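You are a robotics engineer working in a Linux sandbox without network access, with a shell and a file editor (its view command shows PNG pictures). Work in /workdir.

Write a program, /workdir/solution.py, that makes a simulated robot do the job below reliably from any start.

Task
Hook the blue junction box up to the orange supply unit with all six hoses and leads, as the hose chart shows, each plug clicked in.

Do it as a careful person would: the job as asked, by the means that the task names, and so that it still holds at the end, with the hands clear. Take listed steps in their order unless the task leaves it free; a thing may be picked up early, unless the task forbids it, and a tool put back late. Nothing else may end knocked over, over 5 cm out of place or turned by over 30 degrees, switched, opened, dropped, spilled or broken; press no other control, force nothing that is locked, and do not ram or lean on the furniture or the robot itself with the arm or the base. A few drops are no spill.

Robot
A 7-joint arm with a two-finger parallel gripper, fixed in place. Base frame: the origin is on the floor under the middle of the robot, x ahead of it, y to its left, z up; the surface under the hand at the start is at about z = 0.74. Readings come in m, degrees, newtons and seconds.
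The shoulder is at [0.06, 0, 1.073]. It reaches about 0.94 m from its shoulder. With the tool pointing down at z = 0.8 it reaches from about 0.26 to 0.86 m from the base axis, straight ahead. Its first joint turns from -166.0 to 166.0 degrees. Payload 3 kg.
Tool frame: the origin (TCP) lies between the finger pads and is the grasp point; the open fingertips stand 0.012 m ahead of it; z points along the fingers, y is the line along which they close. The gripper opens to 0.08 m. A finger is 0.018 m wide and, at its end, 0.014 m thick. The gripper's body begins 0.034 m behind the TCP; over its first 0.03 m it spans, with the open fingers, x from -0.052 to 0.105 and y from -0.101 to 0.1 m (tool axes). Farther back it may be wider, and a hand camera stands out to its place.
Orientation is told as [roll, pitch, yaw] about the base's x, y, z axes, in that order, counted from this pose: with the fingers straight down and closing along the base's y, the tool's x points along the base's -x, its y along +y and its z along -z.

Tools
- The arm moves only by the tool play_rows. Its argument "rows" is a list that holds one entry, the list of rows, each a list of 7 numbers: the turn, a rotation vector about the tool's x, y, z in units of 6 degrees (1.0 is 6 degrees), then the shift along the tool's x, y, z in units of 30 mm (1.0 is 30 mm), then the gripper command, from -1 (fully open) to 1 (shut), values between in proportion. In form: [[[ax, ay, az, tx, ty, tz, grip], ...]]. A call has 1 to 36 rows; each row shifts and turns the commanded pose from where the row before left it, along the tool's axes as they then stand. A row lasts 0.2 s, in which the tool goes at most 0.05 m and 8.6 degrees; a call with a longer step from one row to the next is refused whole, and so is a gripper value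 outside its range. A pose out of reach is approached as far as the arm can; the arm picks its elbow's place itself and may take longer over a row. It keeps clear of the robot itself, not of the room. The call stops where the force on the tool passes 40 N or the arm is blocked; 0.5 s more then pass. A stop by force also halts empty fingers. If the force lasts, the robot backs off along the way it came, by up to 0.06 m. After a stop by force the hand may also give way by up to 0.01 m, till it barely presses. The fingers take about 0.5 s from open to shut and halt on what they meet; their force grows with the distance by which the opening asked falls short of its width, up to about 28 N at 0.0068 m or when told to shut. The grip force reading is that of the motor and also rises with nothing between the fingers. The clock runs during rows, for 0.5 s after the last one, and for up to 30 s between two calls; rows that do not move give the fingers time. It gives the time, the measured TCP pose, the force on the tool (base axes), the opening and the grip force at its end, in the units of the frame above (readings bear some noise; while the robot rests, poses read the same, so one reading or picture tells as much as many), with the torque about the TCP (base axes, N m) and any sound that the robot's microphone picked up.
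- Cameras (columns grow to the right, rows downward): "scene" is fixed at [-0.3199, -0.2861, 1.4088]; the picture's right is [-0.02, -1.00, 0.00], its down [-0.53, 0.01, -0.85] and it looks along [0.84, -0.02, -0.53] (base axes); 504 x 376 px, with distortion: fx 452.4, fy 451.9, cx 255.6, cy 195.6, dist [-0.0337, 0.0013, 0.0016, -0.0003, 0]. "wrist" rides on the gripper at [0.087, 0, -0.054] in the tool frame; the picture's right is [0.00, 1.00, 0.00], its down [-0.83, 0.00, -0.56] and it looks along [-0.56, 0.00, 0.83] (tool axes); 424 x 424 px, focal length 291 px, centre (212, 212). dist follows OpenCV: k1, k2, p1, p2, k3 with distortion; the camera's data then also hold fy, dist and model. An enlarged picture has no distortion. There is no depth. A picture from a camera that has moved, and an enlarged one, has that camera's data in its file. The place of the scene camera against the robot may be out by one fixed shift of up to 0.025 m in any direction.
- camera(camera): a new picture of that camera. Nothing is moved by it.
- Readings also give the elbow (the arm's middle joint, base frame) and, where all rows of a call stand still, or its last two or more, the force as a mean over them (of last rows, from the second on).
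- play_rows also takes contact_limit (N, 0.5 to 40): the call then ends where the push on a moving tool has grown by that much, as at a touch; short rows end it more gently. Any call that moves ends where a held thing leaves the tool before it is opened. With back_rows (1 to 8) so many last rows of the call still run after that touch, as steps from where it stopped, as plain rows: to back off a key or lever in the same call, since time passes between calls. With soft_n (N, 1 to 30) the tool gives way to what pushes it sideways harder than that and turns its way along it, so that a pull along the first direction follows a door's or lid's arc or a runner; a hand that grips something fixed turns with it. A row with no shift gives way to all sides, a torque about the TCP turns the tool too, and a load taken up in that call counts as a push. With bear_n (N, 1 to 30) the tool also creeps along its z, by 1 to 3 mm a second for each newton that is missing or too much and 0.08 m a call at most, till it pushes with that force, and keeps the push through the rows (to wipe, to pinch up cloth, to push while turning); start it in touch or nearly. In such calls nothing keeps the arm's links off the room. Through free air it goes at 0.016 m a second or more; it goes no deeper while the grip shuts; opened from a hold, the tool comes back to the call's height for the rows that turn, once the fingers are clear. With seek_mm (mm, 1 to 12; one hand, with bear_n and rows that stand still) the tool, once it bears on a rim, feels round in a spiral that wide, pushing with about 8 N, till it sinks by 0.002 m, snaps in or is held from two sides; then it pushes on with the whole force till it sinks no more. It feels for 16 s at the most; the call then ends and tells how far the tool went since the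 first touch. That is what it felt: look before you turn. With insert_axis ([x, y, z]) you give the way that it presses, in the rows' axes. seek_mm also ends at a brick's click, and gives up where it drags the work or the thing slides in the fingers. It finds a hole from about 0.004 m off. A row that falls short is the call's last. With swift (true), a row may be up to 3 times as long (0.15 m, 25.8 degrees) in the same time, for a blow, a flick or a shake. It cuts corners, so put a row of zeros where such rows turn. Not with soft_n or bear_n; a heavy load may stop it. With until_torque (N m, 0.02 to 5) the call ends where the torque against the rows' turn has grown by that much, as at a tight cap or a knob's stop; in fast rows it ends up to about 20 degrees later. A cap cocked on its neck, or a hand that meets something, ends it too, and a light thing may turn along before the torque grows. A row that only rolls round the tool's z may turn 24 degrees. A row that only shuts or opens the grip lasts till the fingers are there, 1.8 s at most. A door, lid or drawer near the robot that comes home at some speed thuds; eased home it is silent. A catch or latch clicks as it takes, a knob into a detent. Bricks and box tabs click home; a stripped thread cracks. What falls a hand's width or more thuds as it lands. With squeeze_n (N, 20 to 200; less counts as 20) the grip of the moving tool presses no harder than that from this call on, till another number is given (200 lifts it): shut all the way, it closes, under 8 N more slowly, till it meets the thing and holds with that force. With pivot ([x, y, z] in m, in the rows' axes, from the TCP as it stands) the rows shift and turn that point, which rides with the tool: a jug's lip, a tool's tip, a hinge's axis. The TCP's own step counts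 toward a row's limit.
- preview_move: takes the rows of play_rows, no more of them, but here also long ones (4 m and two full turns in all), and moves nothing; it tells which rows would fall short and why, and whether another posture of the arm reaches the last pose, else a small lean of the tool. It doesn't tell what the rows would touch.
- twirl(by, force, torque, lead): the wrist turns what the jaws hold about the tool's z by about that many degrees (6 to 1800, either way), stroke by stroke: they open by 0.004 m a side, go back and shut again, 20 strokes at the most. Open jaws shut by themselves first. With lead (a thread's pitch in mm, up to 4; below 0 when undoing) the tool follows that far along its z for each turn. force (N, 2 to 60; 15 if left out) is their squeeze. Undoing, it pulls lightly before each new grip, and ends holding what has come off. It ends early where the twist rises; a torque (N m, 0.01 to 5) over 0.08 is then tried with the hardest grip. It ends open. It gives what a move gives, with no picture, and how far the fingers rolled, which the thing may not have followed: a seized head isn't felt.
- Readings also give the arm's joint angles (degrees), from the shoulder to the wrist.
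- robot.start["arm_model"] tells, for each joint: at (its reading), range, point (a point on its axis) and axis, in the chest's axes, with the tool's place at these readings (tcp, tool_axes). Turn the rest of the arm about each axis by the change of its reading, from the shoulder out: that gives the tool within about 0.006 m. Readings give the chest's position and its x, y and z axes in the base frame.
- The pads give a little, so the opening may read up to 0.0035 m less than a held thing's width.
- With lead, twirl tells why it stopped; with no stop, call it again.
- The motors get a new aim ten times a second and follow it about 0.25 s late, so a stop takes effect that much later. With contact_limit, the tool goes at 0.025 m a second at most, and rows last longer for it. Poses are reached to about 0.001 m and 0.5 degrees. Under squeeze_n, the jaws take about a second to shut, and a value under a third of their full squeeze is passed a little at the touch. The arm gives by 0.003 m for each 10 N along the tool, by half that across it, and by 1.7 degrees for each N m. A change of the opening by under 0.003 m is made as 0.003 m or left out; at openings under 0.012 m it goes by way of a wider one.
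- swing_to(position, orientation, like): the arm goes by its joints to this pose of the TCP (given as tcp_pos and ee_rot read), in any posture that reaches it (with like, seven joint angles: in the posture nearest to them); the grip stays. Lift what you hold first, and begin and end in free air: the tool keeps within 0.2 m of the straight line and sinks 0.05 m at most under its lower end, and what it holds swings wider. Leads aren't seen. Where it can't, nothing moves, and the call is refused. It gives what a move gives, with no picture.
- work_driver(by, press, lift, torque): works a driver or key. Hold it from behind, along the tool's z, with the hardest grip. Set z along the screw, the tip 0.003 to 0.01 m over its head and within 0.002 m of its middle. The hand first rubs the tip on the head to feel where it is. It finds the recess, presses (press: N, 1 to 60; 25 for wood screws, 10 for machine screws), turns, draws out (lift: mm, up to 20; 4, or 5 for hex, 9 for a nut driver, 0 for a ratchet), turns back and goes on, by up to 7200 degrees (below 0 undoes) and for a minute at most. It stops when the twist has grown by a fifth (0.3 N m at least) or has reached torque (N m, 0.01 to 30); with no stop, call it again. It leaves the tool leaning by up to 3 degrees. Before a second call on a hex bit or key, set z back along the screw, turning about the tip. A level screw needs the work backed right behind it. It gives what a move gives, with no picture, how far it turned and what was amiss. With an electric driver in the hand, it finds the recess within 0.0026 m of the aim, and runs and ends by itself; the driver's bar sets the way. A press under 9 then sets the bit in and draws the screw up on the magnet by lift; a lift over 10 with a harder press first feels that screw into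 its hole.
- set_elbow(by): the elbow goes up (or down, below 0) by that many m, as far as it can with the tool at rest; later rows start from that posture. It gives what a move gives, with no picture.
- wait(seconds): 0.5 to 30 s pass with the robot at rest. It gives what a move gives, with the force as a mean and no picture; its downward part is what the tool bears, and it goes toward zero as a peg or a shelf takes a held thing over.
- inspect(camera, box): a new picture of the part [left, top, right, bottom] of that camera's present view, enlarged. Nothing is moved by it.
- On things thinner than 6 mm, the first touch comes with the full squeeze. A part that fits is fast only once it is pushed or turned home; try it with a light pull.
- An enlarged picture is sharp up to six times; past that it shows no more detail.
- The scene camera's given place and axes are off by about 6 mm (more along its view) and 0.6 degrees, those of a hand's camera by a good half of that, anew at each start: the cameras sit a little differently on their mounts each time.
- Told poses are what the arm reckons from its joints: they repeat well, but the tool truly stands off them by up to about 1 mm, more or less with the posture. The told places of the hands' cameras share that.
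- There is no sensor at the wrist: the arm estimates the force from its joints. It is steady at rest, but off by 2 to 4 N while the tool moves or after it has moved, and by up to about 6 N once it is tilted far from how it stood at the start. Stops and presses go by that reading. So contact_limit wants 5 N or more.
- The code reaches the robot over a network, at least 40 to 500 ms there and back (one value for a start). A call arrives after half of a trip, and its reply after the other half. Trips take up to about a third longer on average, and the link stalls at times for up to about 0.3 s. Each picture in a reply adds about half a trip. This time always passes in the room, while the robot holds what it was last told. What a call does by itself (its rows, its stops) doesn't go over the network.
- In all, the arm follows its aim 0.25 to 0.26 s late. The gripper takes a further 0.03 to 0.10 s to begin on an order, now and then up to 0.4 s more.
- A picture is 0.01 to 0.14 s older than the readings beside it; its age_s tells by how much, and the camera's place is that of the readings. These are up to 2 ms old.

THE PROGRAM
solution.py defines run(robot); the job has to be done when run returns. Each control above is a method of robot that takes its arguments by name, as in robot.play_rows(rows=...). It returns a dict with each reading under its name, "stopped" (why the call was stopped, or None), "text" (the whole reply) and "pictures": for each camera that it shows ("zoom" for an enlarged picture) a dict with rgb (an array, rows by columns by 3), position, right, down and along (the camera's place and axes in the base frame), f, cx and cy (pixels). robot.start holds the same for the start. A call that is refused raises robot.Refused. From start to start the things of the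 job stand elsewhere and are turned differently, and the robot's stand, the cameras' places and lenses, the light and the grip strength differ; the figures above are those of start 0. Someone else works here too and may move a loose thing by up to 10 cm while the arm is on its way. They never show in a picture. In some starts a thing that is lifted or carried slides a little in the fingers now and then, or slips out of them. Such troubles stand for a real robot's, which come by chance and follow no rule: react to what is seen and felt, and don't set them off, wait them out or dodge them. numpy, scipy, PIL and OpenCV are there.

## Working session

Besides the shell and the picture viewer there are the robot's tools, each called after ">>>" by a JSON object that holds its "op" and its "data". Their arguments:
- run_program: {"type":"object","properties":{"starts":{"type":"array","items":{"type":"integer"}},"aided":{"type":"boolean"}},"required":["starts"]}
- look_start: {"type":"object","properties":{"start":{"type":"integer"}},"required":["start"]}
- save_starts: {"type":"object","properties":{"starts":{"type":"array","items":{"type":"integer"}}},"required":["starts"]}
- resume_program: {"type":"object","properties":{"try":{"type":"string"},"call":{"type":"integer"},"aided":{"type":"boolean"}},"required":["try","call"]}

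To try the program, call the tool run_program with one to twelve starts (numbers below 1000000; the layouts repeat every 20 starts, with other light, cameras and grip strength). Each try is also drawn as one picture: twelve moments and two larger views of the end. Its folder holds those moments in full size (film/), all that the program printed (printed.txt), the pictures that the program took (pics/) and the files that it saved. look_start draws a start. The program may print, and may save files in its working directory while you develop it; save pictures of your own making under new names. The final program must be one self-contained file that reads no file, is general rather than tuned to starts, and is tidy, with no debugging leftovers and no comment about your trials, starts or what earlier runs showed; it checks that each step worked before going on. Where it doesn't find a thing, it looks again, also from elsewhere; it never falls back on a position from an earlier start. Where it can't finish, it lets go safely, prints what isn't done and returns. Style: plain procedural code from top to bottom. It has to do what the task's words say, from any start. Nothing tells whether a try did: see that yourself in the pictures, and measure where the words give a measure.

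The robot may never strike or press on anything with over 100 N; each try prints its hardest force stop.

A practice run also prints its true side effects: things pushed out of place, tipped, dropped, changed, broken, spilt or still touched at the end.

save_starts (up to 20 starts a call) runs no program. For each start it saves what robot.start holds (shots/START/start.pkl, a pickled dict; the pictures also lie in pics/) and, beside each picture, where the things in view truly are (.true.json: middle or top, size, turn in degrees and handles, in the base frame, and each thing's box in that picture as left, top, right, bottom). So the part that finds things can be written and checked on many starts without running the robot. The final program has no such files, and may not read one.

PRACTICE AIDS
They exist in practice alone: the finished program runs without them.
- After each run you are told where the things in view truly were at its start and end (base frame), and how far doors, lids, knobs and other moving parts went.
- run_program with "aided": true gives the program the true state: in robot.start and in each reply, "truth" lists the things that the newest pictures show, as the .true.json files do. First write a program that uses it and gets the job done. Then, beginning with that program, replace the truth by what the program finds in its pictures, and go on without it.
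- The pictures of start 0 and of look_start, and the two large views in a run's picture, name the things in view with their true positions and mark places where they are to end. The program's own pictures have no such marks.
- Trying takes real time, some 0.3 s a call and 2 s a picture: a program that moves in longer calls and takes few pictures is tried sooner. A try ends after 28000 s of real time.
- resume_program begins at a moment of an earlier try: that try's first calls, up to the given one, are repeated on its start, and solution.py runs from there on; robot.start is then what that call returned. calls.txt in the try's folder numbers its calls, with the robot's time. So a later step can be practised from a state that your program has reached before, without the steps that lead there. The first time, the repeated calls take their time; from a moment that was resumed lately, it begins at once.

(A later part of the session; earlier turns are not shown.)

View /workdir/v/m.png

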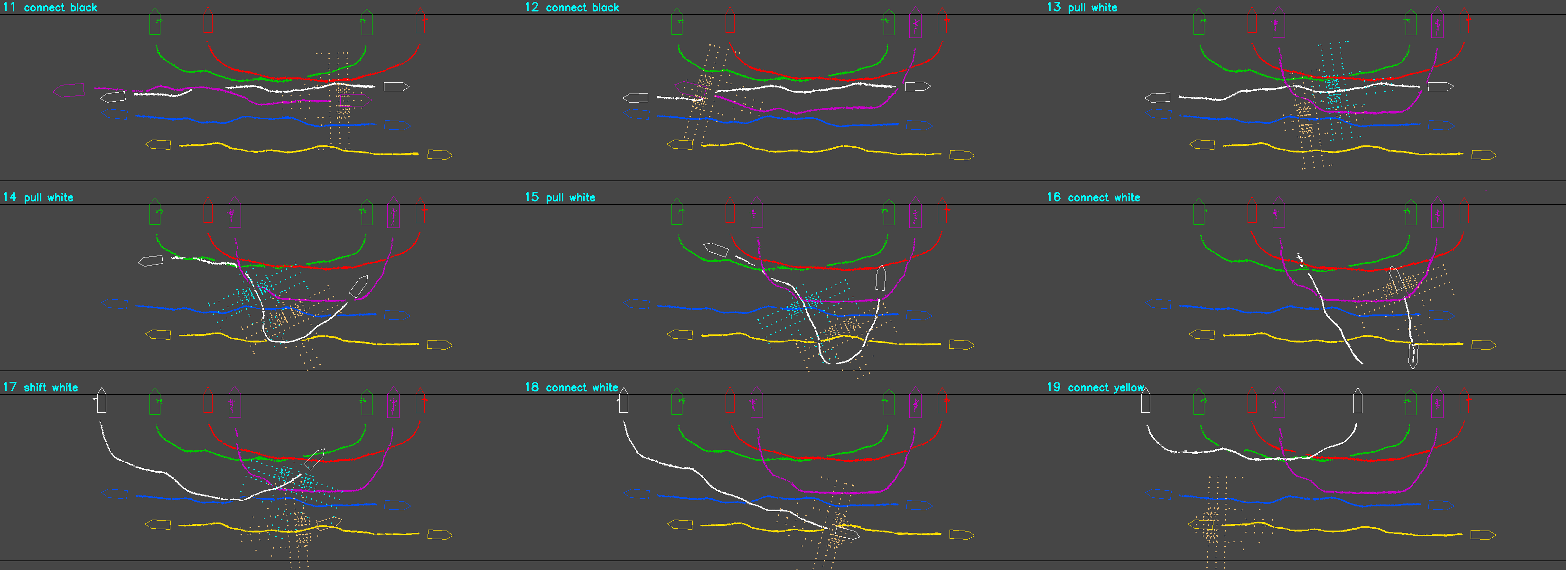

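View /workdir/v/w.png

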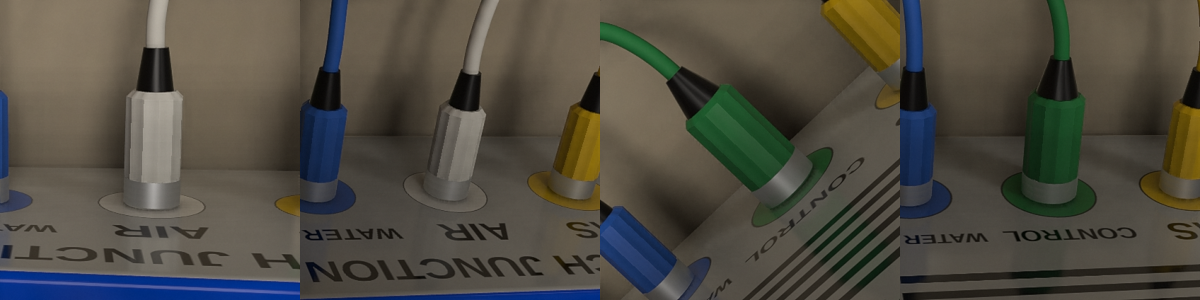

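```bash
cd /workdir && wc -l p1_base.py p2_see.py p3_plan.py p4_act.py p9_dev.py && cat build.sh && cat p1_base.py
```

```text
  438 p1_base.py
  260 p2_see.py
  326 p3_plan.py
  395 p4_act.py
   56 p9_dev.py
 1475 total
#!/bin/bash
cd /workdir; cat p1_base.py p2_see.py p3_plan.py p4_act.py p9_dev.py > sol.py; cp sol.py solution.py
"""Connects the junction box to the supply unit with all six hoses.

Perception and planning use the bench frame: x points into the port panels,
y to their left, z up, and the origin lies on the table between the two boxes.
A plug's pose is (x, y, z, yaw, pitch) of the front of its collar; its pin
points along the yaw.
"""
import itertools
from collections import Counter

import cv2
import numpy as np
from scipy.optimize import least_squares, minimize
from scipy.spatial.distance import cdist
from scipy.spatial.transform import Rotation
from scipy.special import expit

# ---------------------------------------------------------------- the parts

COLOURS = ["green", "red", "white", "black", "blue", "yellow"]
# Hoses with a wide span hang close to the panels, so they go in before those that sag further out.
TIGHT = ["green", "red", "white"]
RANK = dict(green=0, red=0, white=0, black=3, yellow=4, blue=5)
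BOXES = {
    "supply": dict(paint="orange", spans=((0, 0.24), (-0.182, 0.182), (0, 0.192)),
                   ports=["white", "yellow", "green", "blue", "red", "black"]),
    "junction": dict(paint="blue", spans=((0, 0.12), (-0.182, 0.182), (0, 0.126)),
                     ports=["yellow", "white", "blue", "green", "black", "red"]),
}
ENDS = list(itertools.product(BOXES, COLOURS))
FOOT = (-0.022, 0), (-0.112, -0.088), (0, 0.007)
TABLE_EDGE, TABLE_END = -0.343, 0.65
PORT_HEIGHT = 0.055
PORT_PITCH = 0.056
HOSE_LENGTH = 0.52
COLLAR = 0.0092
# A plug that is stopped this near home has met its latch; farther out it has met the rim of the port.
LATCH_REACH = 0.0085
# Direction and strength of each colour in log chroma, taken against the table.
HUES = dict(green=(-158, 0.8), red=(0, 0.95), blue=(125, 0.9), yellow=(-85, 1.3))
# How much pin, collar, body, sleeve and hose show of a plug's own colour, and of black (white on a black plug).
LOOKS = dict(other=[(0, 0, 1, 0, 1), (0, 0, 0, 0.9, 0)],
             yellow=[(0.4, 0, 1, 0, 1), (0, 0, 0, 0.9, 0)],
             white=[(0.2, 0.6, 1, 0, 1), (0, 0, 0, 0.9, 0)],
             black=[(0.2, 0.2, 0.9, 1, 1), (0, 0.6, 0, 0, 0)])
# Sizes in m; `body` and `end` are measured back from the collar's front. The hand holds a
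# plug `hold` behind the collar's front and `rise` over its axis, leaning back by `tilt` degrees.
SLIM = dict(radius=0.009, body=0.039, sleeve=0.0056, end=0.053, hose=0.003, disc=0.017, hold=0.032, rise=0.007, tilt=25)
AIR, WATER = dict(SLIM, pin=0.014, pin_radius=0.0035), dict(SLIM, pin=0.015, pin_radius=0.0026)
PLUGS = dict(white=AIR, yellow=AIR, blue=WATER, red=WATER,
             green=dict(pin=0.012, pin_radius=0.0055, radius=0.011, body=0.043, sleeve=0.0077, end=0.057,
                        hose=0.003, disc=0.019, hold=0.0385, rise=0.005, tilt=20),
             black=dict(pin=0.017, pin_radius=0.0045, radius=0.0125, body=0.049, sleeve=0.009, end=0.063,
                        hose=0.004, disc=0.0205, hold=0.0435, rise=0.003, tilt=15))

# ---------------------------------------------------------------- the robot

UP = np.array([0.0, 0.0, 1.0])
TOOL_DOWN = np.diag([-1.0, 1.0, -1.0])
TABLE_LEVEL = 0.74
SHOULDER = np.array([0.06, 0.0, 1.073])
CAMERA_PLACE = np.array([0.087, 0.0, -0.054])
CAMERA_AXES = np.array([[0.0, -0.8264, -0.563], [1.0, 0.0, 0.0], [0.0, -0.563, 0.8264]])
TRAVEL_HEIGHT = 0.22
CARRY_HEIGHT = 0.105
PINCH_HEIGHT = 0.09
RAKE_BERTH = 0.0325
# How low the fingertips go for a plug: down beside it, or only as far as the top of the hoses next to it.
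DEEP, SHALLOW = 0.002, 0.0055
MAX_STEPS = 70

# Height maps of the table, and the margins by which they are grown.
CELL, MAP_CORNER, MAP_SHAPE = 0.002, np.array([-0.52, -0.76]), (340, 760)
MARGINS = (0.0, 0.002, 0.004, 0.008)


# ---------------------------------------------------------------- geometry

def unit(v):
    return v / np.linalg.norm(v, axis=-1, keepdims=True)


def wrap(degrees):
    return (degrees + 180) % 360 - 180


def heading(yaw, pitch=0.0):
    yaw, pitch = np.broadcast_arrays(np.radians(yaw), np.radians(pitch))
    return np.stack([np.cos(yaw) * np.cos(pitch), np.sin(yaw) * np.cos(pitch), np.sin(pitch)], -1)


def yaw_of(v):
    return np.degrees(np.arctan2(v[..., 1], v[..., 0]))


def turn(axes, degrees):
    return Rotation.from_euler(axes, degrees, degrees=True).as_matrix()


def hand_axes(yaw, tilt):
    """Tool axes with the fingers leaning towards `yaw` by `tilt` and the camera trailing."""
    forward, left = heading(yaw, tilt), heading(np.add(yaw, 90))
    forward, left = np.broadcast_arrays(forward, left)
    return np.stack([-forward, left, np.cross(-forward, left)], -1)


def to_bench(state, points):
    return (points - state["origin"]) @ state["frame"]


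def stretch(state, p, axes):
    """Least distance from the shoulder to the wrist for a tool pose; the arm spans 0.715 m."""
    arm = p - 0.207 * axes[..., 2] - to_bench(state, SHOULDER)
    along = np.sum(arm * axes[..., 2], -1)
    return np.hypot(along, np.sqrt(np.sum(arm * arm, -1) - along ** 2) - 0.088)


def wrist_twist(state, p, yaw):
    """About what the last joint reads at a tool pose, measured from the middle of its range."""
    return wrap(yaw_of(p - to_bench(state, SHOULDER)) - yaw + 45)


def port_pose(state, name, colour):
    """The pose of a plug that is seated in a port."""
    x, y, yaw = state["boxes"][name]
    offset = (2.5 - BOXES[name]["ports"].index(colour)) * PORT_PITCH
    return np.append(np.array([x, y, PORT_HEIGHT]) + offset * heading(yaw + 90), [yaw, 0.0])


# ---------------------------------------------------------------- moving

def tool_pose(state):
    reply = state["reply"]
    return to_bench(state, np.array(reply["tcp_pos"])), state["frame"].T @ turn("xyz", reply["ee_rot"]) @ TOOL_DOWN


def poses_between(state, start, goal, step):
    """Evenly spaced poses; the hand turns whichever way its last joint allows."""
    (p0, r0), (p1, r1) = start, goal
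    yaw0, yaw1 = yaw_of(r0[:, 1]) - 90, yaw_of(r1[:, 1]) - 90
    spin = wrap(yaw1 - yaw0)
    sweep = wrap(yaw_of(p1 - to_bench(state, SHOULDER)) - yaw_of(p0 - to_bench(state, SHOULDER)))
    if abs(spin) > 25 and abs(wrist_twist(state, p0, yaw0) + sweep - spin) > 180:
        spin -= 360 * np.sign(spin)
    lean = Rotation.from_matrix((turn("z", spin) @ r0).T @ r1).as_rotvec()
    count = int(np.ceil(max(np.linalg.norm(p1 - p0) / step, (abs(spin) + np.degrees(np.linalg.norm(lean))) / 8, 1)))
    return [(p0 + (p1 - p0) * k, turn("z", spin * k) @ r0 @ Rotation.from_rotvec(lean * k).as_matrix())
            for k in np.arange(1, count + 1) / count]


def rows_through(poses, grip):
    return [[*(Rotation.from_matrix(r0.T @ r1).as_rotvec(degrees=True) / 6).tolist(),
             *(r0.T @ (p1 - p0) / 0.03).tolist(), float(grip)]
            for (p0, r0), (p1, r1) in zip(poses, poses[1:])]


def play(state, rows, **options):
    state["reply"] = state["robot"].play_rows(rows=[rows], **options)
    state["heard"] += str(state["reply"].get("heard", ""))
    state["popped"] |= "pop" in str(state["reply"].get("heard", ""))
    return state["reply"]["stopped"]


def fell_short(state):
    return any(key.startswith("out of reach") for key in state["reply"])


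def move(state, *goals, step=0.045, rest=0, **options):
    """Goes through the goals in straight lines. False if the move was stopped or fell short."""
    poses = [tool_pose(state)]
    for goal in goals:
        poses += poses_between(state, poses[-1], goal, step)
    poses += poses[-1:] * rest
    for first in range(0, len(poses) - 1, 36):
        part = poses[first:first + 37]
        stopped = play(state, rows_through(part, state["grip"]), **options)
        p, axes = tool_pose(state)
        askew = Rotation.from_matrix(axes.T @ part[-1][1]).magnitude()
        if stopped or np.linalg.norm(p - part[-1][0]) > 0.012 or askew > np.radians(4):
            return False
    return True


def unwind(state):
    """Takes the empty hand high above the table and brings the arm back to an easy posture there.
    If the hand can't rise straight, the whole arm is raised about the shoulder."""
    yaw, shoulder = float(yaw_of(state["origin"])), to_bench(state, SHOULDER)
    high = 0.5 * heading(yaw) + (TABLE_LEVEL + 0.4) * UP
    p, axes = tool_pose(state)
    move(state, (p + 0.3 * (to_bench(state, high) - p) * [1, 1, 0] + max(0.38 - p[2], 0) * UP, axes))
    p, axes = tool_pose(state)
    if p[2] < 0.3:
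        lift = unit(np.cross(p - shoulder, UP)) * (0.36 - p[2]) / np.linalg.norm(p - shoulder)
        arcs = Rotation.from_rotvec(np.outer(np.linspace(0.1, 1, 10), lift)).as_matrix()
        move(state, *[(shoulder + arc @ (p - shoulder), arc @ axes) for arc in arcs])
    NOTE("UNWIND", tool_pose(state)[0], np.round(state["reply"]["joint angles"]))
    try:
        state["reply"] = state["robot"].swing_to(position=high.tolist(), orientation=[0, 0, yaw], like=[yaw, -10, 0, 120, 0, 50, 0])
    except state["robot"].Refused:
        pass


def travel(state, goal):
    """A move through free air with an empty hand; tries again from an easy posture if the way is barred."""
    if move(state, goal, rest=2):
        return True
    if fell_short(state):
        unwind(state)
    return move(state, goal, rest=2)


def set_grip(state, opening):
    """Sets the fingers' opening in m (0 grips) and returns the opening that they reach."""
    state["grip"] = float(np.clip(1 - opening / 0.04, -1, 1))
    for _ in range(3):
        if not play(state, [[0.0] * 6 + [state["grip"]]] * 2):
            break
    return state["reply"]["finger_gap"]


# ---------------------------------------------------------------- pictures

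def as_view(state, picture, mount):
    """A picture with its camera's pose in the bench frame, corrected for the camera's mount."""
    u, _, vt = np.linalg.svd(np.column_stack([picture["right"], picture["down"], picture["along"]]))
    axes = state["frame"].T @ u @ vt
    return dict(rgb=np.asarray(picture["rgb"], np.uint8),
                pos=to_bench(state, np.array(picture["position"])) + axes @ mount[:3],
                axes=axes @ Rotation.from_rotvec(mount[3:]).as_matrix(),
                f=np.array([picture["f"], picture.get("fy", picture["f"])]),
                centre=np.array([picture["cx"], picture["cy"]]) - 0.5)


def hand_camera(state, p, axes):
    """Where the hand camera is at a tool pose."""
    return dict(pos=p + axes @ (CAMERA_PLACE + CAMERA_AXES @ state["mount"][:3]),
                axes=axes @ CAMERA_AXES @ Rotation.from_rotvec(state["mount"][3:]).as_matrix())


def project(view, points):
    local = (points - view["pos"]) @ view["axes"]
    return local[..., :2] / np.maximum(local[..., 2:], 1e-3) * view["f"] + view["centre"]


def rays(view, pixels):
    xy = (pixels - view["centre"]) / view["f"]
    return np.concatenate([xy, np.ones_like(xy[..., :1])], -1) @ view["axes"].T


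def at_height(view, pixels, z):
    d = rays(view, pixels)
    return view["pos"] + d * (z - view["pos"][2]) / np.minimum(d[..., 2:], -1e-3)


def sample(image, pixels):
    """Interpolated image values; zero outside the image."""
    flat = np.asarray(pixels, np.float32).reshape(-1, pixels.shape[-2], 2)
    return cv2.remap(image, flat, None, cv2.INTER_LINEAR).reshape(pixels.shape[:-1] + image.shape[2:])


def look_pose(state, eye, target, yaw=0.0):
    """A tool pose that points the hand camera at the target, from `eye` or as near to it as the arm gets."""
    inward = to_bench(state, SHOULDER) - eye
    side = np.sign(np.cross(heading(yaw), inward)[2])
    for back, swing in itertools.product(np.arange(0, 0.6, 0.02), (0, 15, 30, 45)):
        place = eye + back * unit(inward * [1, 1, 0])
        along = unit(target - place)
        right = heading(yaw + side * swing + 90)
        right = unit(right - along * (right @ along))
        axes = Rotation.from_matrix(np.column_stack([right, np.cross(along, right), along]) @ CAMERA_AXES.T).as_matrix()
        if stretch(state, place - axes @ CAMERA_PLACE, axes) < 0.69:
            break
    return place - axes @ CAMERA_PLACE, axes


def picture_from(state, pose):
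    travel(state, pose)
    return state["robot"].camera(camera="wrist")["pictures"]["wrist"]


# ---------------------------------------------------------------- finding the boxes

def paint_masks(rgb):
    hsv = cv2.cvtColor(cv2.GaussianBlur(rgb, (0, 0), 0.7), cv2.COLOR_RGB2HSV_FULL).astype(float)
    hue, saturation, lit = hsv[..., 0] * 360 / 256, hsv[..., 1] / 255, hsv[..., 2] > 30
    ranges = dict(red=(-3, 12, 0.6), orange=(17.5, 8.5, 0.75), yellow=(47, 12, 0.65),
                  green=(130, 35, 0.4), blue=(225, 25, 0.4))
    return {name: lit & (abs(wrap(hue - middle)) < spread) & (saturation > least)
            for name, (middle, spread, least) in ranges.items()}


def blobs(mask, least):
    count, labels, stats, _ = cv2.connectedComponentsWithStats(mask.astype(np.uint8), connectivity=4)
    return [np.argwhere(labels == i)[:, ::-1] for i in range(1, count) if stats[i, cv2.CC_STAT_AREA] >= least]


def rough_bench(view):
    """Origin and yaw of the bench frame from the two painted lids, or None."""
    masks, lids = paint_masks(view["rgb"]), []
    for box in BOXES.values():
        solid = cv2.morphologyEx(masks[box["paint"]].astype(np.uint8), cv2.MORPH_OPEN, np.ones((7, 7), np.uint8))
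        found = [at_height(view, blob, box["spans"][2][1]) for blob in blobs(solid, 300)]
        found = [points for points in found if np.linalg.norm(points.mean(0)) < 1.3
                 and all(0.2 < np.linalg.norm(points.mean(0) - lid) < 0.55 for lid in lids)]
        if not found:
            return None
        points = max(found, key=len)
        lids.append(np.average(points, 0, np.linalg.norm(points - view["pos"], axis=1) ** 3))
    yaw = yaw_of(lids[0] - lids[1]) - 82
    return ((lids[0] + lids[1]) / 2 - 0.085 * heading(yaw)) * [1, 1, 0], yaw


def match_ports(view, name):
    """A box's (x, y, yaw) from the order of its coloured discs in one picture, or None."""
    masks, order, spots = paint_masks(view["rgb"]), BOXES[name]["ports"], []
    for colour in ("yellow", "green", "blue", "red"):
        for blob in blobs(masks[colour], 25):
            place = at_height(view, blob.mean(0), PORT_HEIGHT)
            scale = (place - view["pos"]) @ view["axes"][:, 2] / view["f"][0]
            narrow, wide = np.sqrt(abs(np.linalg.eigvalsh(np.cov(blob.T)))) * scale
            if narrow > 0.003 and 0.006 < wide < 0.014:
                spots.append((2.5 - order.index(colour), place))
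    best, box = (3, -np.inf), None
    for (k1, p1), (k2, p2) in itertools.permutations(spots, 2):
        if k1 > k2 and abs(np.linalg.norm(p1 - p2) / ((k1 - k2) * PORT_PITCH) - 1) < 0.12:
            left = unit(p1 - p2)
            middle = (p1 + p2 - (k1 + k2) * PORT_PITCH * left) / 2
            misses = np.array([np.linalg.norm(middle + k * PORT_PITCH * left - p) for k, p in spots])
            merit = (np.sum(misses < 0.01), -np.sum(misses[misses < 0.01]))
            if merit > best and (middle - view["pos"]) @ np.cross(left, UP) > 0:
                best, box = merit, np.append(middle[:2], yaw_of(left) - 90)
    return box


def disc_centre(view, port, radius):
    """The pixel of a port's middle, from a circle fitted to the rim of its disc; None unless it shows whole."""
    place, left = port[:3], heading(port[3] + 90)
    angles = np.linspace(0, 2 * np.pi, 60, endpoint=False)
    basis = np.column_stack([np.cos(angles), np.sin(angles), np.ones(60)])
    spokes = basis[:, :2] @ np.array([left, UP])
    for span in (0.007, 0.003, 0.003):
        radii, pace = np.linspace(radius - span, radius + span, 41, retstep=True)
        pixels = project(view, place + spokes[:, None] * radii[:, None])
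        if pixels.min() < 1 or pixels.max() > len(view["rgb"]) - 2:
            return None
        strip = cv2.GaussianBlur(sample(view["rgb"].astype(np.float32), pixels), (0, 0), 1.5, sigmaY=0.01)
        edge = cv2.GaussianBlur(np.linalg.norm(np.gradient(strip, axis=1), axis=2), (0, 0), 0.0006 / pace, sigmaY=0.01)
        peak = np.clip(edge.argmax(1), 1, 39)
        a, b, c = (edge[np.arange(60), peak + i] for i in (-1, 0, 1))
        found = radii[peak] + np.clip((a - c) / (2 * (a - 2 * b + c) - 1e-9), -1, 1) * pace
        weight = np.ones(60)
        for _ in range(8):
            circle = np.linalg.lstsq(basis * weight[:, None], found * weight, rcond=None)[0]
            miss = abs(found - basis @ circle)
            weight = 1 / (1 + (miss / max(0.0003, 1.5 * np.median(miss))) ** 2)
        place = place + circle[0] * left + circle[1] * UP
    return project(view, place) if np.mean(miss < 0.0007) > 0.8 and abs(circle[2] / radius - 1) < 0.12 else None


def shift_frame(state, origin, yaw):
    """Moves the bench frame to a place and yaw that are given in the present one."""
    state["origin"] = state["origin"] + state["frame"] @ origin
    state["frame"] = state["frame"] @ turn("z", yaw)
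    state["boxes"] = {name: np.append(((np.append(box[:2], 0) - origin) @ turn("z", yaw))[:2], box[2] - yaw)
                      for name, box in state["boxes"].items()}


def fit_ports(state, pictures):
    """Fits the boxes, the table's level and the camera's mount to the ports in all pictures."""
    def apply(x):
        return dict(state, boxes=dict(zip(BOXES, x[7:].reshape(2, 3))), origin=state["origin"] + x[6] * UP)

    def misses(x):
        trial = apply(x)
        views = [as_view(trial, picture, x[:6]) for picture in pictures]
        errors = [project(views[k], port_pose(trial, name, colour)[:3]) - pixel for k, name, colour, pixel in seen]
        return np.concatenate(errors + [0.3 * x[:7] / [0.004, 0.004, 0.005, 0.006, 0.006, 0.006, 0.004]])

    for _ in range(2):
        seen = [(k, name, colour, disc_centre(as_view(state, picture, state["mount"]),
                                              port_pose(state, name, colour), PLUGS[colour]["disc"]))
                for k, picture in enumerate(pictures) for name in BOXES for colour in COLOURS]
        seen = [sight for sight in seen if sight[3] is not None]
        if min(sum(sight[1] == name for sight in seen) for name in BOXES) < 4:
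            return False
        guess = np.concatenate([state["mount"], [0], *state["boxes"].values()])
        x = least_squares(misses, guess, loss="cauchy", f_scale=0.6, x_scale="jac").x
        state["mount"], state["boxes"] = x[:6], apply(x)["boxes"]
        middle = np.mean(list(state["boxes"].values()), 0)
        shift_frame(state, np.append(middle[:2], x[6]), middle[2])
    return np.median(abs(misses(np.concatenate([state["mount"], [0], *state["boxes"].values()])))) < 0.6


def find_boxes(state):
    """Finds both boxes, sets the bench frame and calibrates the hand camera on the ports."""
    no_mount = np.zeros(6)
    rough = rough_bench(as_view(state, state["robot"].start["pictures"]["scene"], no_mount))
    sweep = [(0.7 * heading(yaw), yaw) for yaw in (0, 40, -40, 80, -80)]
    pictures, found = [], {}
    for origin, yaw in ([rough] if rough else []) + sweep:
        for side in (0.17, -0.17):
            target = origin + side * heading(yaw + 90)
            eye = target - 0.33 * heading(yaw) + 0.36 * UP
            pictures.append(picture_from(state, look_pose(state, eye, target - 0.08 * heading(yaw), yaw)))
            for name in BOXES:
                box = match_ports(as_view(state, pictures[-1], no_mount), name)
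                if box is not None:
                    found.setdefault(name, box)
        if len(found) == len(BOXES):
            break
    else:
        return False
    state["boxes"] = {name: found[name] for name in BOXES}
    middle = np.mean(list(found.values()), 0)
    shift_frame(state, np.append(middle[:2], 0), middle[2])
    for height in (0.15, 0.19):
        for y, yaw, tilt in ((-0.30, 40, 8), (-0.19, 0, 20), (-0.07, -40, 8), (0.07, 40, 8), (0.19, 0, 20), (0.28, -35, 8)):
            pictures.append(picture_from(state, (np.array([-0.17, y, height]), hand_axes(yaw, tilt))))
        if fit_ports(state, pictures):
            return True
    return False


def new_state(robot):
    return dict(robot=robot, reply=robot.start, origin=TABLE_LEVEL * UP, frame=np.eye(3), mount=np.zeros(6), boxes={},
                grip=-1.0, heard="", popped=False, seated=set(), balked=set(), tries=Counter(), dice=np.random.default_rng(0),
                sample=robot.start["pictures"]["wrist"])


def survey_pictures(state, columns):
    """Pictures of the table from two rows of places above it."""
    stations = [([-0.15, y, 0.34], [-0.12, y, 0]) for y in columns]
    stations += [([-0.37, y, 0.32], [-0.19, y, 0]) for y in columns[::-1]]
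    poses = [look_pose(state, np.array(eye), np.array(target)) for eye, target in stations]
    p = tool_pose(state)[0]
    if np.linalg.norm(poses[-1][0] - p) < np.linalg.norm(poses[0][0] - p):
        poses.reverse()
    return [picture_from(state, pose) for pose in poses]
```

```bash
cd /workdir && cat p2_see.py | head -520
```

```text
# ---------------------------------------------------------------- seeing hoses and plugs

def ramp(value, low, high):
    return np.clip((value - low) / (high - low), 0, 1).astype(np.float32)


def on_table(points, margin=0.0):
    return (points[..., 0] > TABLE_EDGE + margin) & (abs(points[..., 1]) < TABLE_END - margin)


def corners(*spans):
    return np.array(list(itertools.product(*spans)), float)


def disc(radius):
    across = np.arange(-int(radius), int(radius) + 1)
    return (np.hypot(across, across[:, None]) <= radius).astype(np.uint8)


def box_part(state, name, *spans):
    x, y, yaw = state["boxes"][name]
    return corners(*spans) @ turn("z", yaw).T + [x, y, 0]


def hidden_pixels(state, view):
    """Where a picture shows the boxes or the open fingers."""
    hand = dict(view, **hand_camera(state, np.zeros(3), np.eye(3)))
    outlines = [project(hand, corners((-0.013, 0.012), (side * 0.037, side * 0.07), (-0.04, 0.015))) for side in (-1, 1)]
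    outlines += [project(view, box_part(state, name, *box["spans"])) for name, box in BOXES.items()]
    hidden = np.zeros(view["rgb"].shape[:2], np.uint8)
    for outline in outlines:
        cv2.fillConvexPoly(hidden, cv2.convexHull(outline.clip(-1e5, 1e5).astype(np.int32)), 1)
    return hidden > 0


def with_classes(state, picture):
    """A view that tells for each pixel how much it looks like each hose, and whether it is in the clear."""
    def smooth(weight, reach):
        total, share = (cv2.GaussianBlur(layer, (0, 0), reach * scale) for layer in (rgb * weight[..., None], weight))
        return (total + 1e-4 * typical) / (share[..., None] + 1e-4)

    def against(background):
        ratio = np.log(rgb + 6) - np.log(background + 6)
        return ratio[..., 0] - ratio[..., 1], ratio[..., 2] - ratio[..., 1], ratio.mean(-1)

    view = as_view(state, picture, state["mount"])
    scale = view["f"][0] / np.clip(view["pos"][2] * 1.15, 0.2, 0.5)
    rgb = cv2.GaussianBlur(view["rgb"].astype(np.float32), (0, 0), 0.7)
    ground = at_height(view, np.indices(rgb.shape[1::-1]).T.astype(float), 0.0)
    clear = ~hidden_pixels(state, view) & (ground[..., 0] < 0.08)
    bare = (clear & on_table(ground, 0.006)).astype(np.float32)
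    typical = np.median(rgb[bare > 0] if bare.any() else rgb[0], 0)
    filled = np.where(bare[..., None] > 0, rgb, smooth(bare, 0.015)).astype(np.uint8)
    red, blue, light = against(cv2.medianBlur(filled, int(0.05 * scale) * 2 + 1).astype(np.float32))
    plain = (cv2.GaussianBlur(np.hypot(red, blue), (0, 0), 1.0) < 0.08) & (abs(light + 0.05) < 0.25)
    red, blue, light = against(smooth(bare * plain, 0.013))
    strength, hue, cool = np.hypot(red, blue), np.degrees(np.arctan2(blue, red)), blue - red / 2
    layers = {colour: ramp(strength, 0.15 * full, 0.75 * full) * ramp(abs(wrap(hue - middle)), 32, 20)
              * np.maximum(bare, ramp(light, -0.9, -0.7)) for colour, (middle, full) in HUES.items()}
    black = ramp(light, -0.45, -0.95) * ramp(strength, 0.45, 0.3) * bare
    closed = cv2.morphologyEx(black, cv2.MORPH_CLOSE, disc(0.007 * scale))
    layers["black"] = np.maximum(black, closed * ramp(cool, 0.03, 0.09) * ramp(strength, 0.45, 0.3) * ramp(light, 0.2, 0))
    layers["white"] = (ramp(0.5 * light + 1.5 * cool, 0.05, 0.28) * ramp(strength, 0.36, 0.26) * ramp(light, -0.35, -0.1)
                       * ramp(cv2.dilate(layers["blue"], disc(2)), 0.8, 0.4) * (1 - layers["black"]) * bare)
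    view["classes"] = {colour: layers[colour] * clear for colour in COLOURS}
    view["clear"] = clear.astype(np.float32)
    return view


def hose_points(state, views, colour):
    """Points along the middle of all that has this colour, as rows of x, y, z and half width."""
    heights = np.arange(0.004, 0.09, 0.002)
    votes = []
    for view in views:
        other = np.max([layer for name, layer in view["classes"].items() if name != colour], 0)
        votes.append(cv2.GaussianBlur(view["classes"][colour] - 0.35 * view["clear"] * (1 - other), (0, 0), 2.2))
    found = [np.zeros((0, 4))]
    for k, view in enumerate(views):
        inset = cv2.distanceTransform((view["classes"][colour] > 0.45).astype(np.uint8), cv2.DIST_L2, 5)
        crest = cv2.GaussianBlur(inset, (0, 0), 1.0)
        ridge = (crest >= cv2.dilate(crest, np.ones((1, 5)))) | (crest >= cv2.dilate(crest, np.ones((5, 1))))
        pixels = np.argwhere(ridge & (inset > 1.5) & (crest > 0.8 * cv2.dilate(crest, np.ones((5, 5)))))[::2, ::-1]
        if len(pixels):
            lines = np.stack([at_height(view, pixels, z) for z in heights], 1)
            agreement = sum(sample(votes[j], project(other, lines)) for j, other in enumerate(views) if j != k)
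            near = np.exp(-cdist(pixels, pixels, "sqeuclidean") / 50)
            agreement = near @ agreement / near.sum(1)[:, None]
            best = np.arange(len(pixels)), (agreement - 4 * heights).argmax(1)
            scale = (lines[best] - view["pos"]) @ view["axes"][:, 2] / view["f"][0]
            width = (inset[pixels[:, 1], pixels[:, 0]] - 0.3) * scale
            confirmed = agreement[best] > np.where(lines[best][:, 2] > 0.014, 0.2, -0.1)
            found.append(np.column_stack([lines[best], width])[confirmed])
    points = np.concatenate(found)
    keep = on_table(points, -0.04) & (points[:, 3] > (0.0025 if colour == "black" else 0.002))
    if colour == "blue":
        keep &= abs(points[:, :2] - box_part(state, "junction", *FOOT).mean(0)[:2]).max(1) > 0.014
    points = points[keep]
    return points[np.sum(cdist(points[:, :3], points[:, :3]) < 0.008, 1) >= 4]


def plug_point(pose, back):
    """Points on a plug's axis, `back` behind the front of its collar."""
    return pose[:3] - np.multiply.outer(back, heading(pose[3], pose[4]))


def plug_pixels(views, colour, pose, margin):
    """The rays through the pixels round a plug, with what these pixels show."""
    size, parts = PLUGS[colour], []
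    ends = plug_point(pose, np.array([-size["pin"] + size["radius"], size["end"] - 0.004]))
    for view in views:
        depth = (ends.mean(0) - view["pos"]) @ view["axes"][:, 2]
        mask = np.zeros(view["clear"].shape, np.uint8)
        if depth > 0.04:
            width = 2 * (size["radius"] + margin) * view["f"][0] / depth
            cv2.line(mask, *map(tuple, project(view, ends).clip(-1e4, 1e4).astype(int).tolist()), 1, int(width))
        rows, columns = np.nonzero(mask * view["clear"])
        keep = (rows + columns) % 2 == 0
        rows, columns = rows[keep], columns[keep]
        layers = [view["classes"][name][rows, columns] for name in (colour, "white" if colour == "black" else "black")]
        others = np.max([view["classes"][name][rows, columns] * (name != colour) for name in HUES], 0)
        parts.append(np.column_stack([np.tile(view["pos"], (len(rows), 1)), unit(rays(view, np.column_stack([columns, rows]))),
                                      np.full(len(rows), 0.6 * depth / view["f"][0]), *layers, 1 - 0.7 * others]))
    return np.concatenate(parts).T.astype(np.float32)


def draw_plug(colour, pose, pixels):
    """What the pixels would show of a plug at this pose: its own colour, and that of its contrasting part."""
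    size, axis = PLUGS[colour], heading(pose[3], pose[4]).astype(np.float32)
    start, way, blur = pixels[:3] - pose[:3, None].astype(np.float32), pixels[3:6], pixels[6]
    start_along, way_along = axis @ start, axis @ way
    slant = np.maximum(1 - way_along ** 2, 1e-4)
    meet = (start_along * way_along - np.sum(start * way, 0)) / slant
    back = -(start_along + meet * way_along)
    off = np.sqrt(np.maximum(np.sum((start + meet * way) ** 2, 0) - back ** 2, 0))
    slant = np.sqrt(slant)
    stops = [-size["pin"], 0, COLLAR, size["body"], size["end"], 1]
    radii = [size["pin_radius"], size["radius"], size["radius"], (size["sleeve"] + size["hose"]) / 2 + 0.0005, size["hose"]]
    covers = []
    for first, last, radius in zip(stops, stops[1:], radii):
        chord = np.sqrt(np.maximum(radius ** 2 - off ** 2, 0)) * abs(way_along)
        covers.append(expit((radius - off) / blur) * (expit(((back - first) * slant + chord) / blur)
                                                      - expit(((back - last) * slant - chord) / blur)))
    looks = np.array(LOOKS.get(colour, LOOKS["other"]), np.float32).T[..., None]
    from_behind, from_ahead = np.zeros((2, 2, len(off)), np.float32)
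    for k in range(5):
        from_behind += covers[k] * (looks[k] - from_behind)
        from_ahead += covers[4 - k] * (looks[4 - k] - from_ahead)
    return np.where(way_along > 0, from_behind, from_ahead)


def plug_match(colour, pose, pixels):
    """From 0 to about 1: how well the pixels show a plug at this pose."""
    drawn, seen, weight = draw_plug(colour, pose, pixels), pixels[7:9], pixels[9] ** 2
    shape = 1 - np.sum(weight * (drawn[0] - seen[0]) ** 2) / (np.sum(weight * drawn[0] ** 2) + 10)
    return (shape - 10 / (np.sum(weight * drawn[0] ** 2) + 10)) * 0.8 + 0.2 * np.sum(drawn[1] * seen[1]) / (np.sum(drawn[1] ** 2) + 5)


def fit_plug(views, colour, pose, trust=0.3):
    """Fits a plug's pose to the pictures. `trust` weighs the height and pitch that it starts from."""
    def posed(x):
        return np.append(x[:3] + 0.03 * heading(x[3], x[4]), x[3:])

    def misses(x):
        errors = (draw_plug(colour, posed(x), pixels) - pixels[7:9]) * pixels[9] * [[1], [0.5]]
        return np.append(errors, trust * (x - guess)[[2, 4]] / [0.001, 3])

    x = guess = np.append(plug_point(pose, 0.03), pose[3:])
    steps = np.diag([0.0003, 0.0003, 0.0003, 1, 1])
    for margin in (0.008, 0.004):
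        pixels = plug_pixels(views, colour, posed(x), margin)
        for _ in range(5):
            errors = misses(x)
            slopes = np.column_stack([misses(x + step) - errors for step in steps])
            change = np.linalg.solve(slopes.T @ slopes + 1e-3 * np.eye(5), -slopes.T @ errors)
            x = x + steps @ change / max(1, abs(change).max() / 10)
            if abs(change).max() < 0.3:
                break
    return posed(x), plug_match(colour, posed(x), pixels)


def find_plugs(views, colour, points):
    """The poses of the plugs of this colour that lie about, the best match first."""
    size = PLUGS[colour]
    thick = points[(points[:, 3] > 0.68 * size["radius"]) & (points[:, 2] < 0.048)]
    plugs = []
    for _ in range(5):
        if len(thick) < 2:
            break
        near = cdist(thick[:, :3], thick[:, :3]) < 0.014
        middle = np.median(thick[near[(near @ thick[:, 3]).argmax()], :3], 0)
        thick = thick[np.linalg.norm(thick[:, :2] - middle[:2], axis=1) > 0.022]
        guesses = [np.append(middle + (size["body"] + COLLAR) / 2 * heading(yaw), [yaw, 0]) for yaw in range(0, 360, 15)]
        pixels = plug_pixels(views, colour, guesses[0], 0.035)[:, ::3]
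        pose, match = fit_plug(views, colour, max(guesses, key=lambda guess: plug_match(colour, guess, pixels)))
        if all(np.linalg.norm(plug_point(pose, 0.025) - plug_point(other, 0.025)) > 0.015 for _, other in plugs):
            plugs.append((match, pose))
    return sorted(plugs, key=lambda plug: -plug[0])


def plug_edges(colour, pose, eye):
    """Points on the edges that a plug shows from `eye`, and the direction across each edge."""
    size, axis = PLUGS[colour], heading(pose[3], pose[4])
    side = unit(np.cross(axis, eye - plug_point(pose, 0.025)))
    neck = size["hose"] + 0.0007
    flanks = np.concatenate([np.linspace((0.002 - size["pin"], size["pin_radius"]), (-0.003, size["pin_radius"]), 6),
                             np.linspace((COLLAR, size["radius"]), (size["body"] - 0.003, size["radius"]), 12),
                             np.linspace((size["body"], size["sleeve"]), (size["end"], neck), 8)[2:]])
    points = [plug_point(pose, flanks[:, 0]) + sign * flanks[:, 1:] * side for sign in (-1, 1)]
    for back, radius, count in ((COLLAR, size["radius"], 10), (size["body"], size["sleeve"], 6), (size["end"], neck, 4)):
        angles = np.linspace(-0.9, 0.9, count)[:, None]
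        points.append(plug_point(pose, back) + radius * (np.cos(angles) * np.cross(side, axis) + np.sin(angles) * side))
    return np.concatenate(points), np.repeat([side, axis], [2 * len(flanks), 20], 0)


def sharpened(view, pose, blur):
    """A view whose picture is evened out in contrast and smoothed by `blur` m at the plug."""
    scale = view["f"][0] / np.linalg.norm(pose[:3] - view["pos"])
    return dict(view, rgb=cv2.GaussianBlur(np.sqrt(view["rgb"].astype(np.float32) + 4), (0, 0), blur * scale), blur=blur)


def edge_match(views, colour, pose):
    """From 0 to 1: how much of a plug's outline at this pose lies on edges in the sharpened views."""
    shares = []
    for view in views:
        points, across = plug_edges(colour, pose, view["pos"])
        one, other = sample(view["rgb"], project(view, points + np.multiply.outer([-view["blur"], view["blur"]], across)))
        step = np.linalg.norm(one - other, axis=1) * (one[:, 0] * other[:, 0] > 0)
        shares.append(np.mean(step / (step + 1.5)))
    return np.mean(shares)


def refine_plug(views, colour, pose):
    """Fits a plug's pose to the edges in enlarged views, from coarse to fine."""
    def posed(x):
        return np.append(x[:3] + 0.025 * heading(x[3], x[4]), x[3:])

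    x = np.append(plug_point(pose, 0.025), pose[3:])
    for blur in (0.0012, 0.0006, 0.0003):
        sharp = [sharpened(view, pose, blur) for view in views]
        steps = np.array([1, 1, 1.5, 2000, 3000]) * blur
        x = x + steps * minimize(lambda change: -edge_match(sharp, colour, posed(x + steps * change)), np.zeros(5), method="Nelder-Mead",
                                 options=dict(initial_simplex=np.vstack([np.zeros(5), 1.5 * np.eye(5)]), xatol=0.15, fatol=1)).x
    return posed(x), edge_match(sharp, colour, posed(x))


def trace_hose(points, colour, pose):
    """A plug's axis and the hose behind it, as points 0.01 m apart, as far as it can be followed."""
    path, way, lost = list(plug_point(pose, np.arange(0, PLUGS[colour]["end"], 0.01))), -heading(pose[3]), 0
    while len(path) < 63 and lost < 6:
        offsets = points[:, :3] - path[-1]
        along, across = offsets @ way, offsets @ np.cross(UP, way)
        weight = np.exp(-((along - 0.012) / 0.007) ** 2 - (across / (0.003 + 0.003 * lost + 0.3 * abs(along))) ** 2
                        - (offsets[:, 2] / 0.015) ** 2)
        lost = lost + 1 if weight.sum() < 0.7 else 0
        step = way if lost else unit(weight @ offsets)
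        path.append(path[-1] + 0.01 * step)
        way = unit((way + 2 * step) * [1, 1, 0])
    return np.array(path[:len(path) - lost])
```

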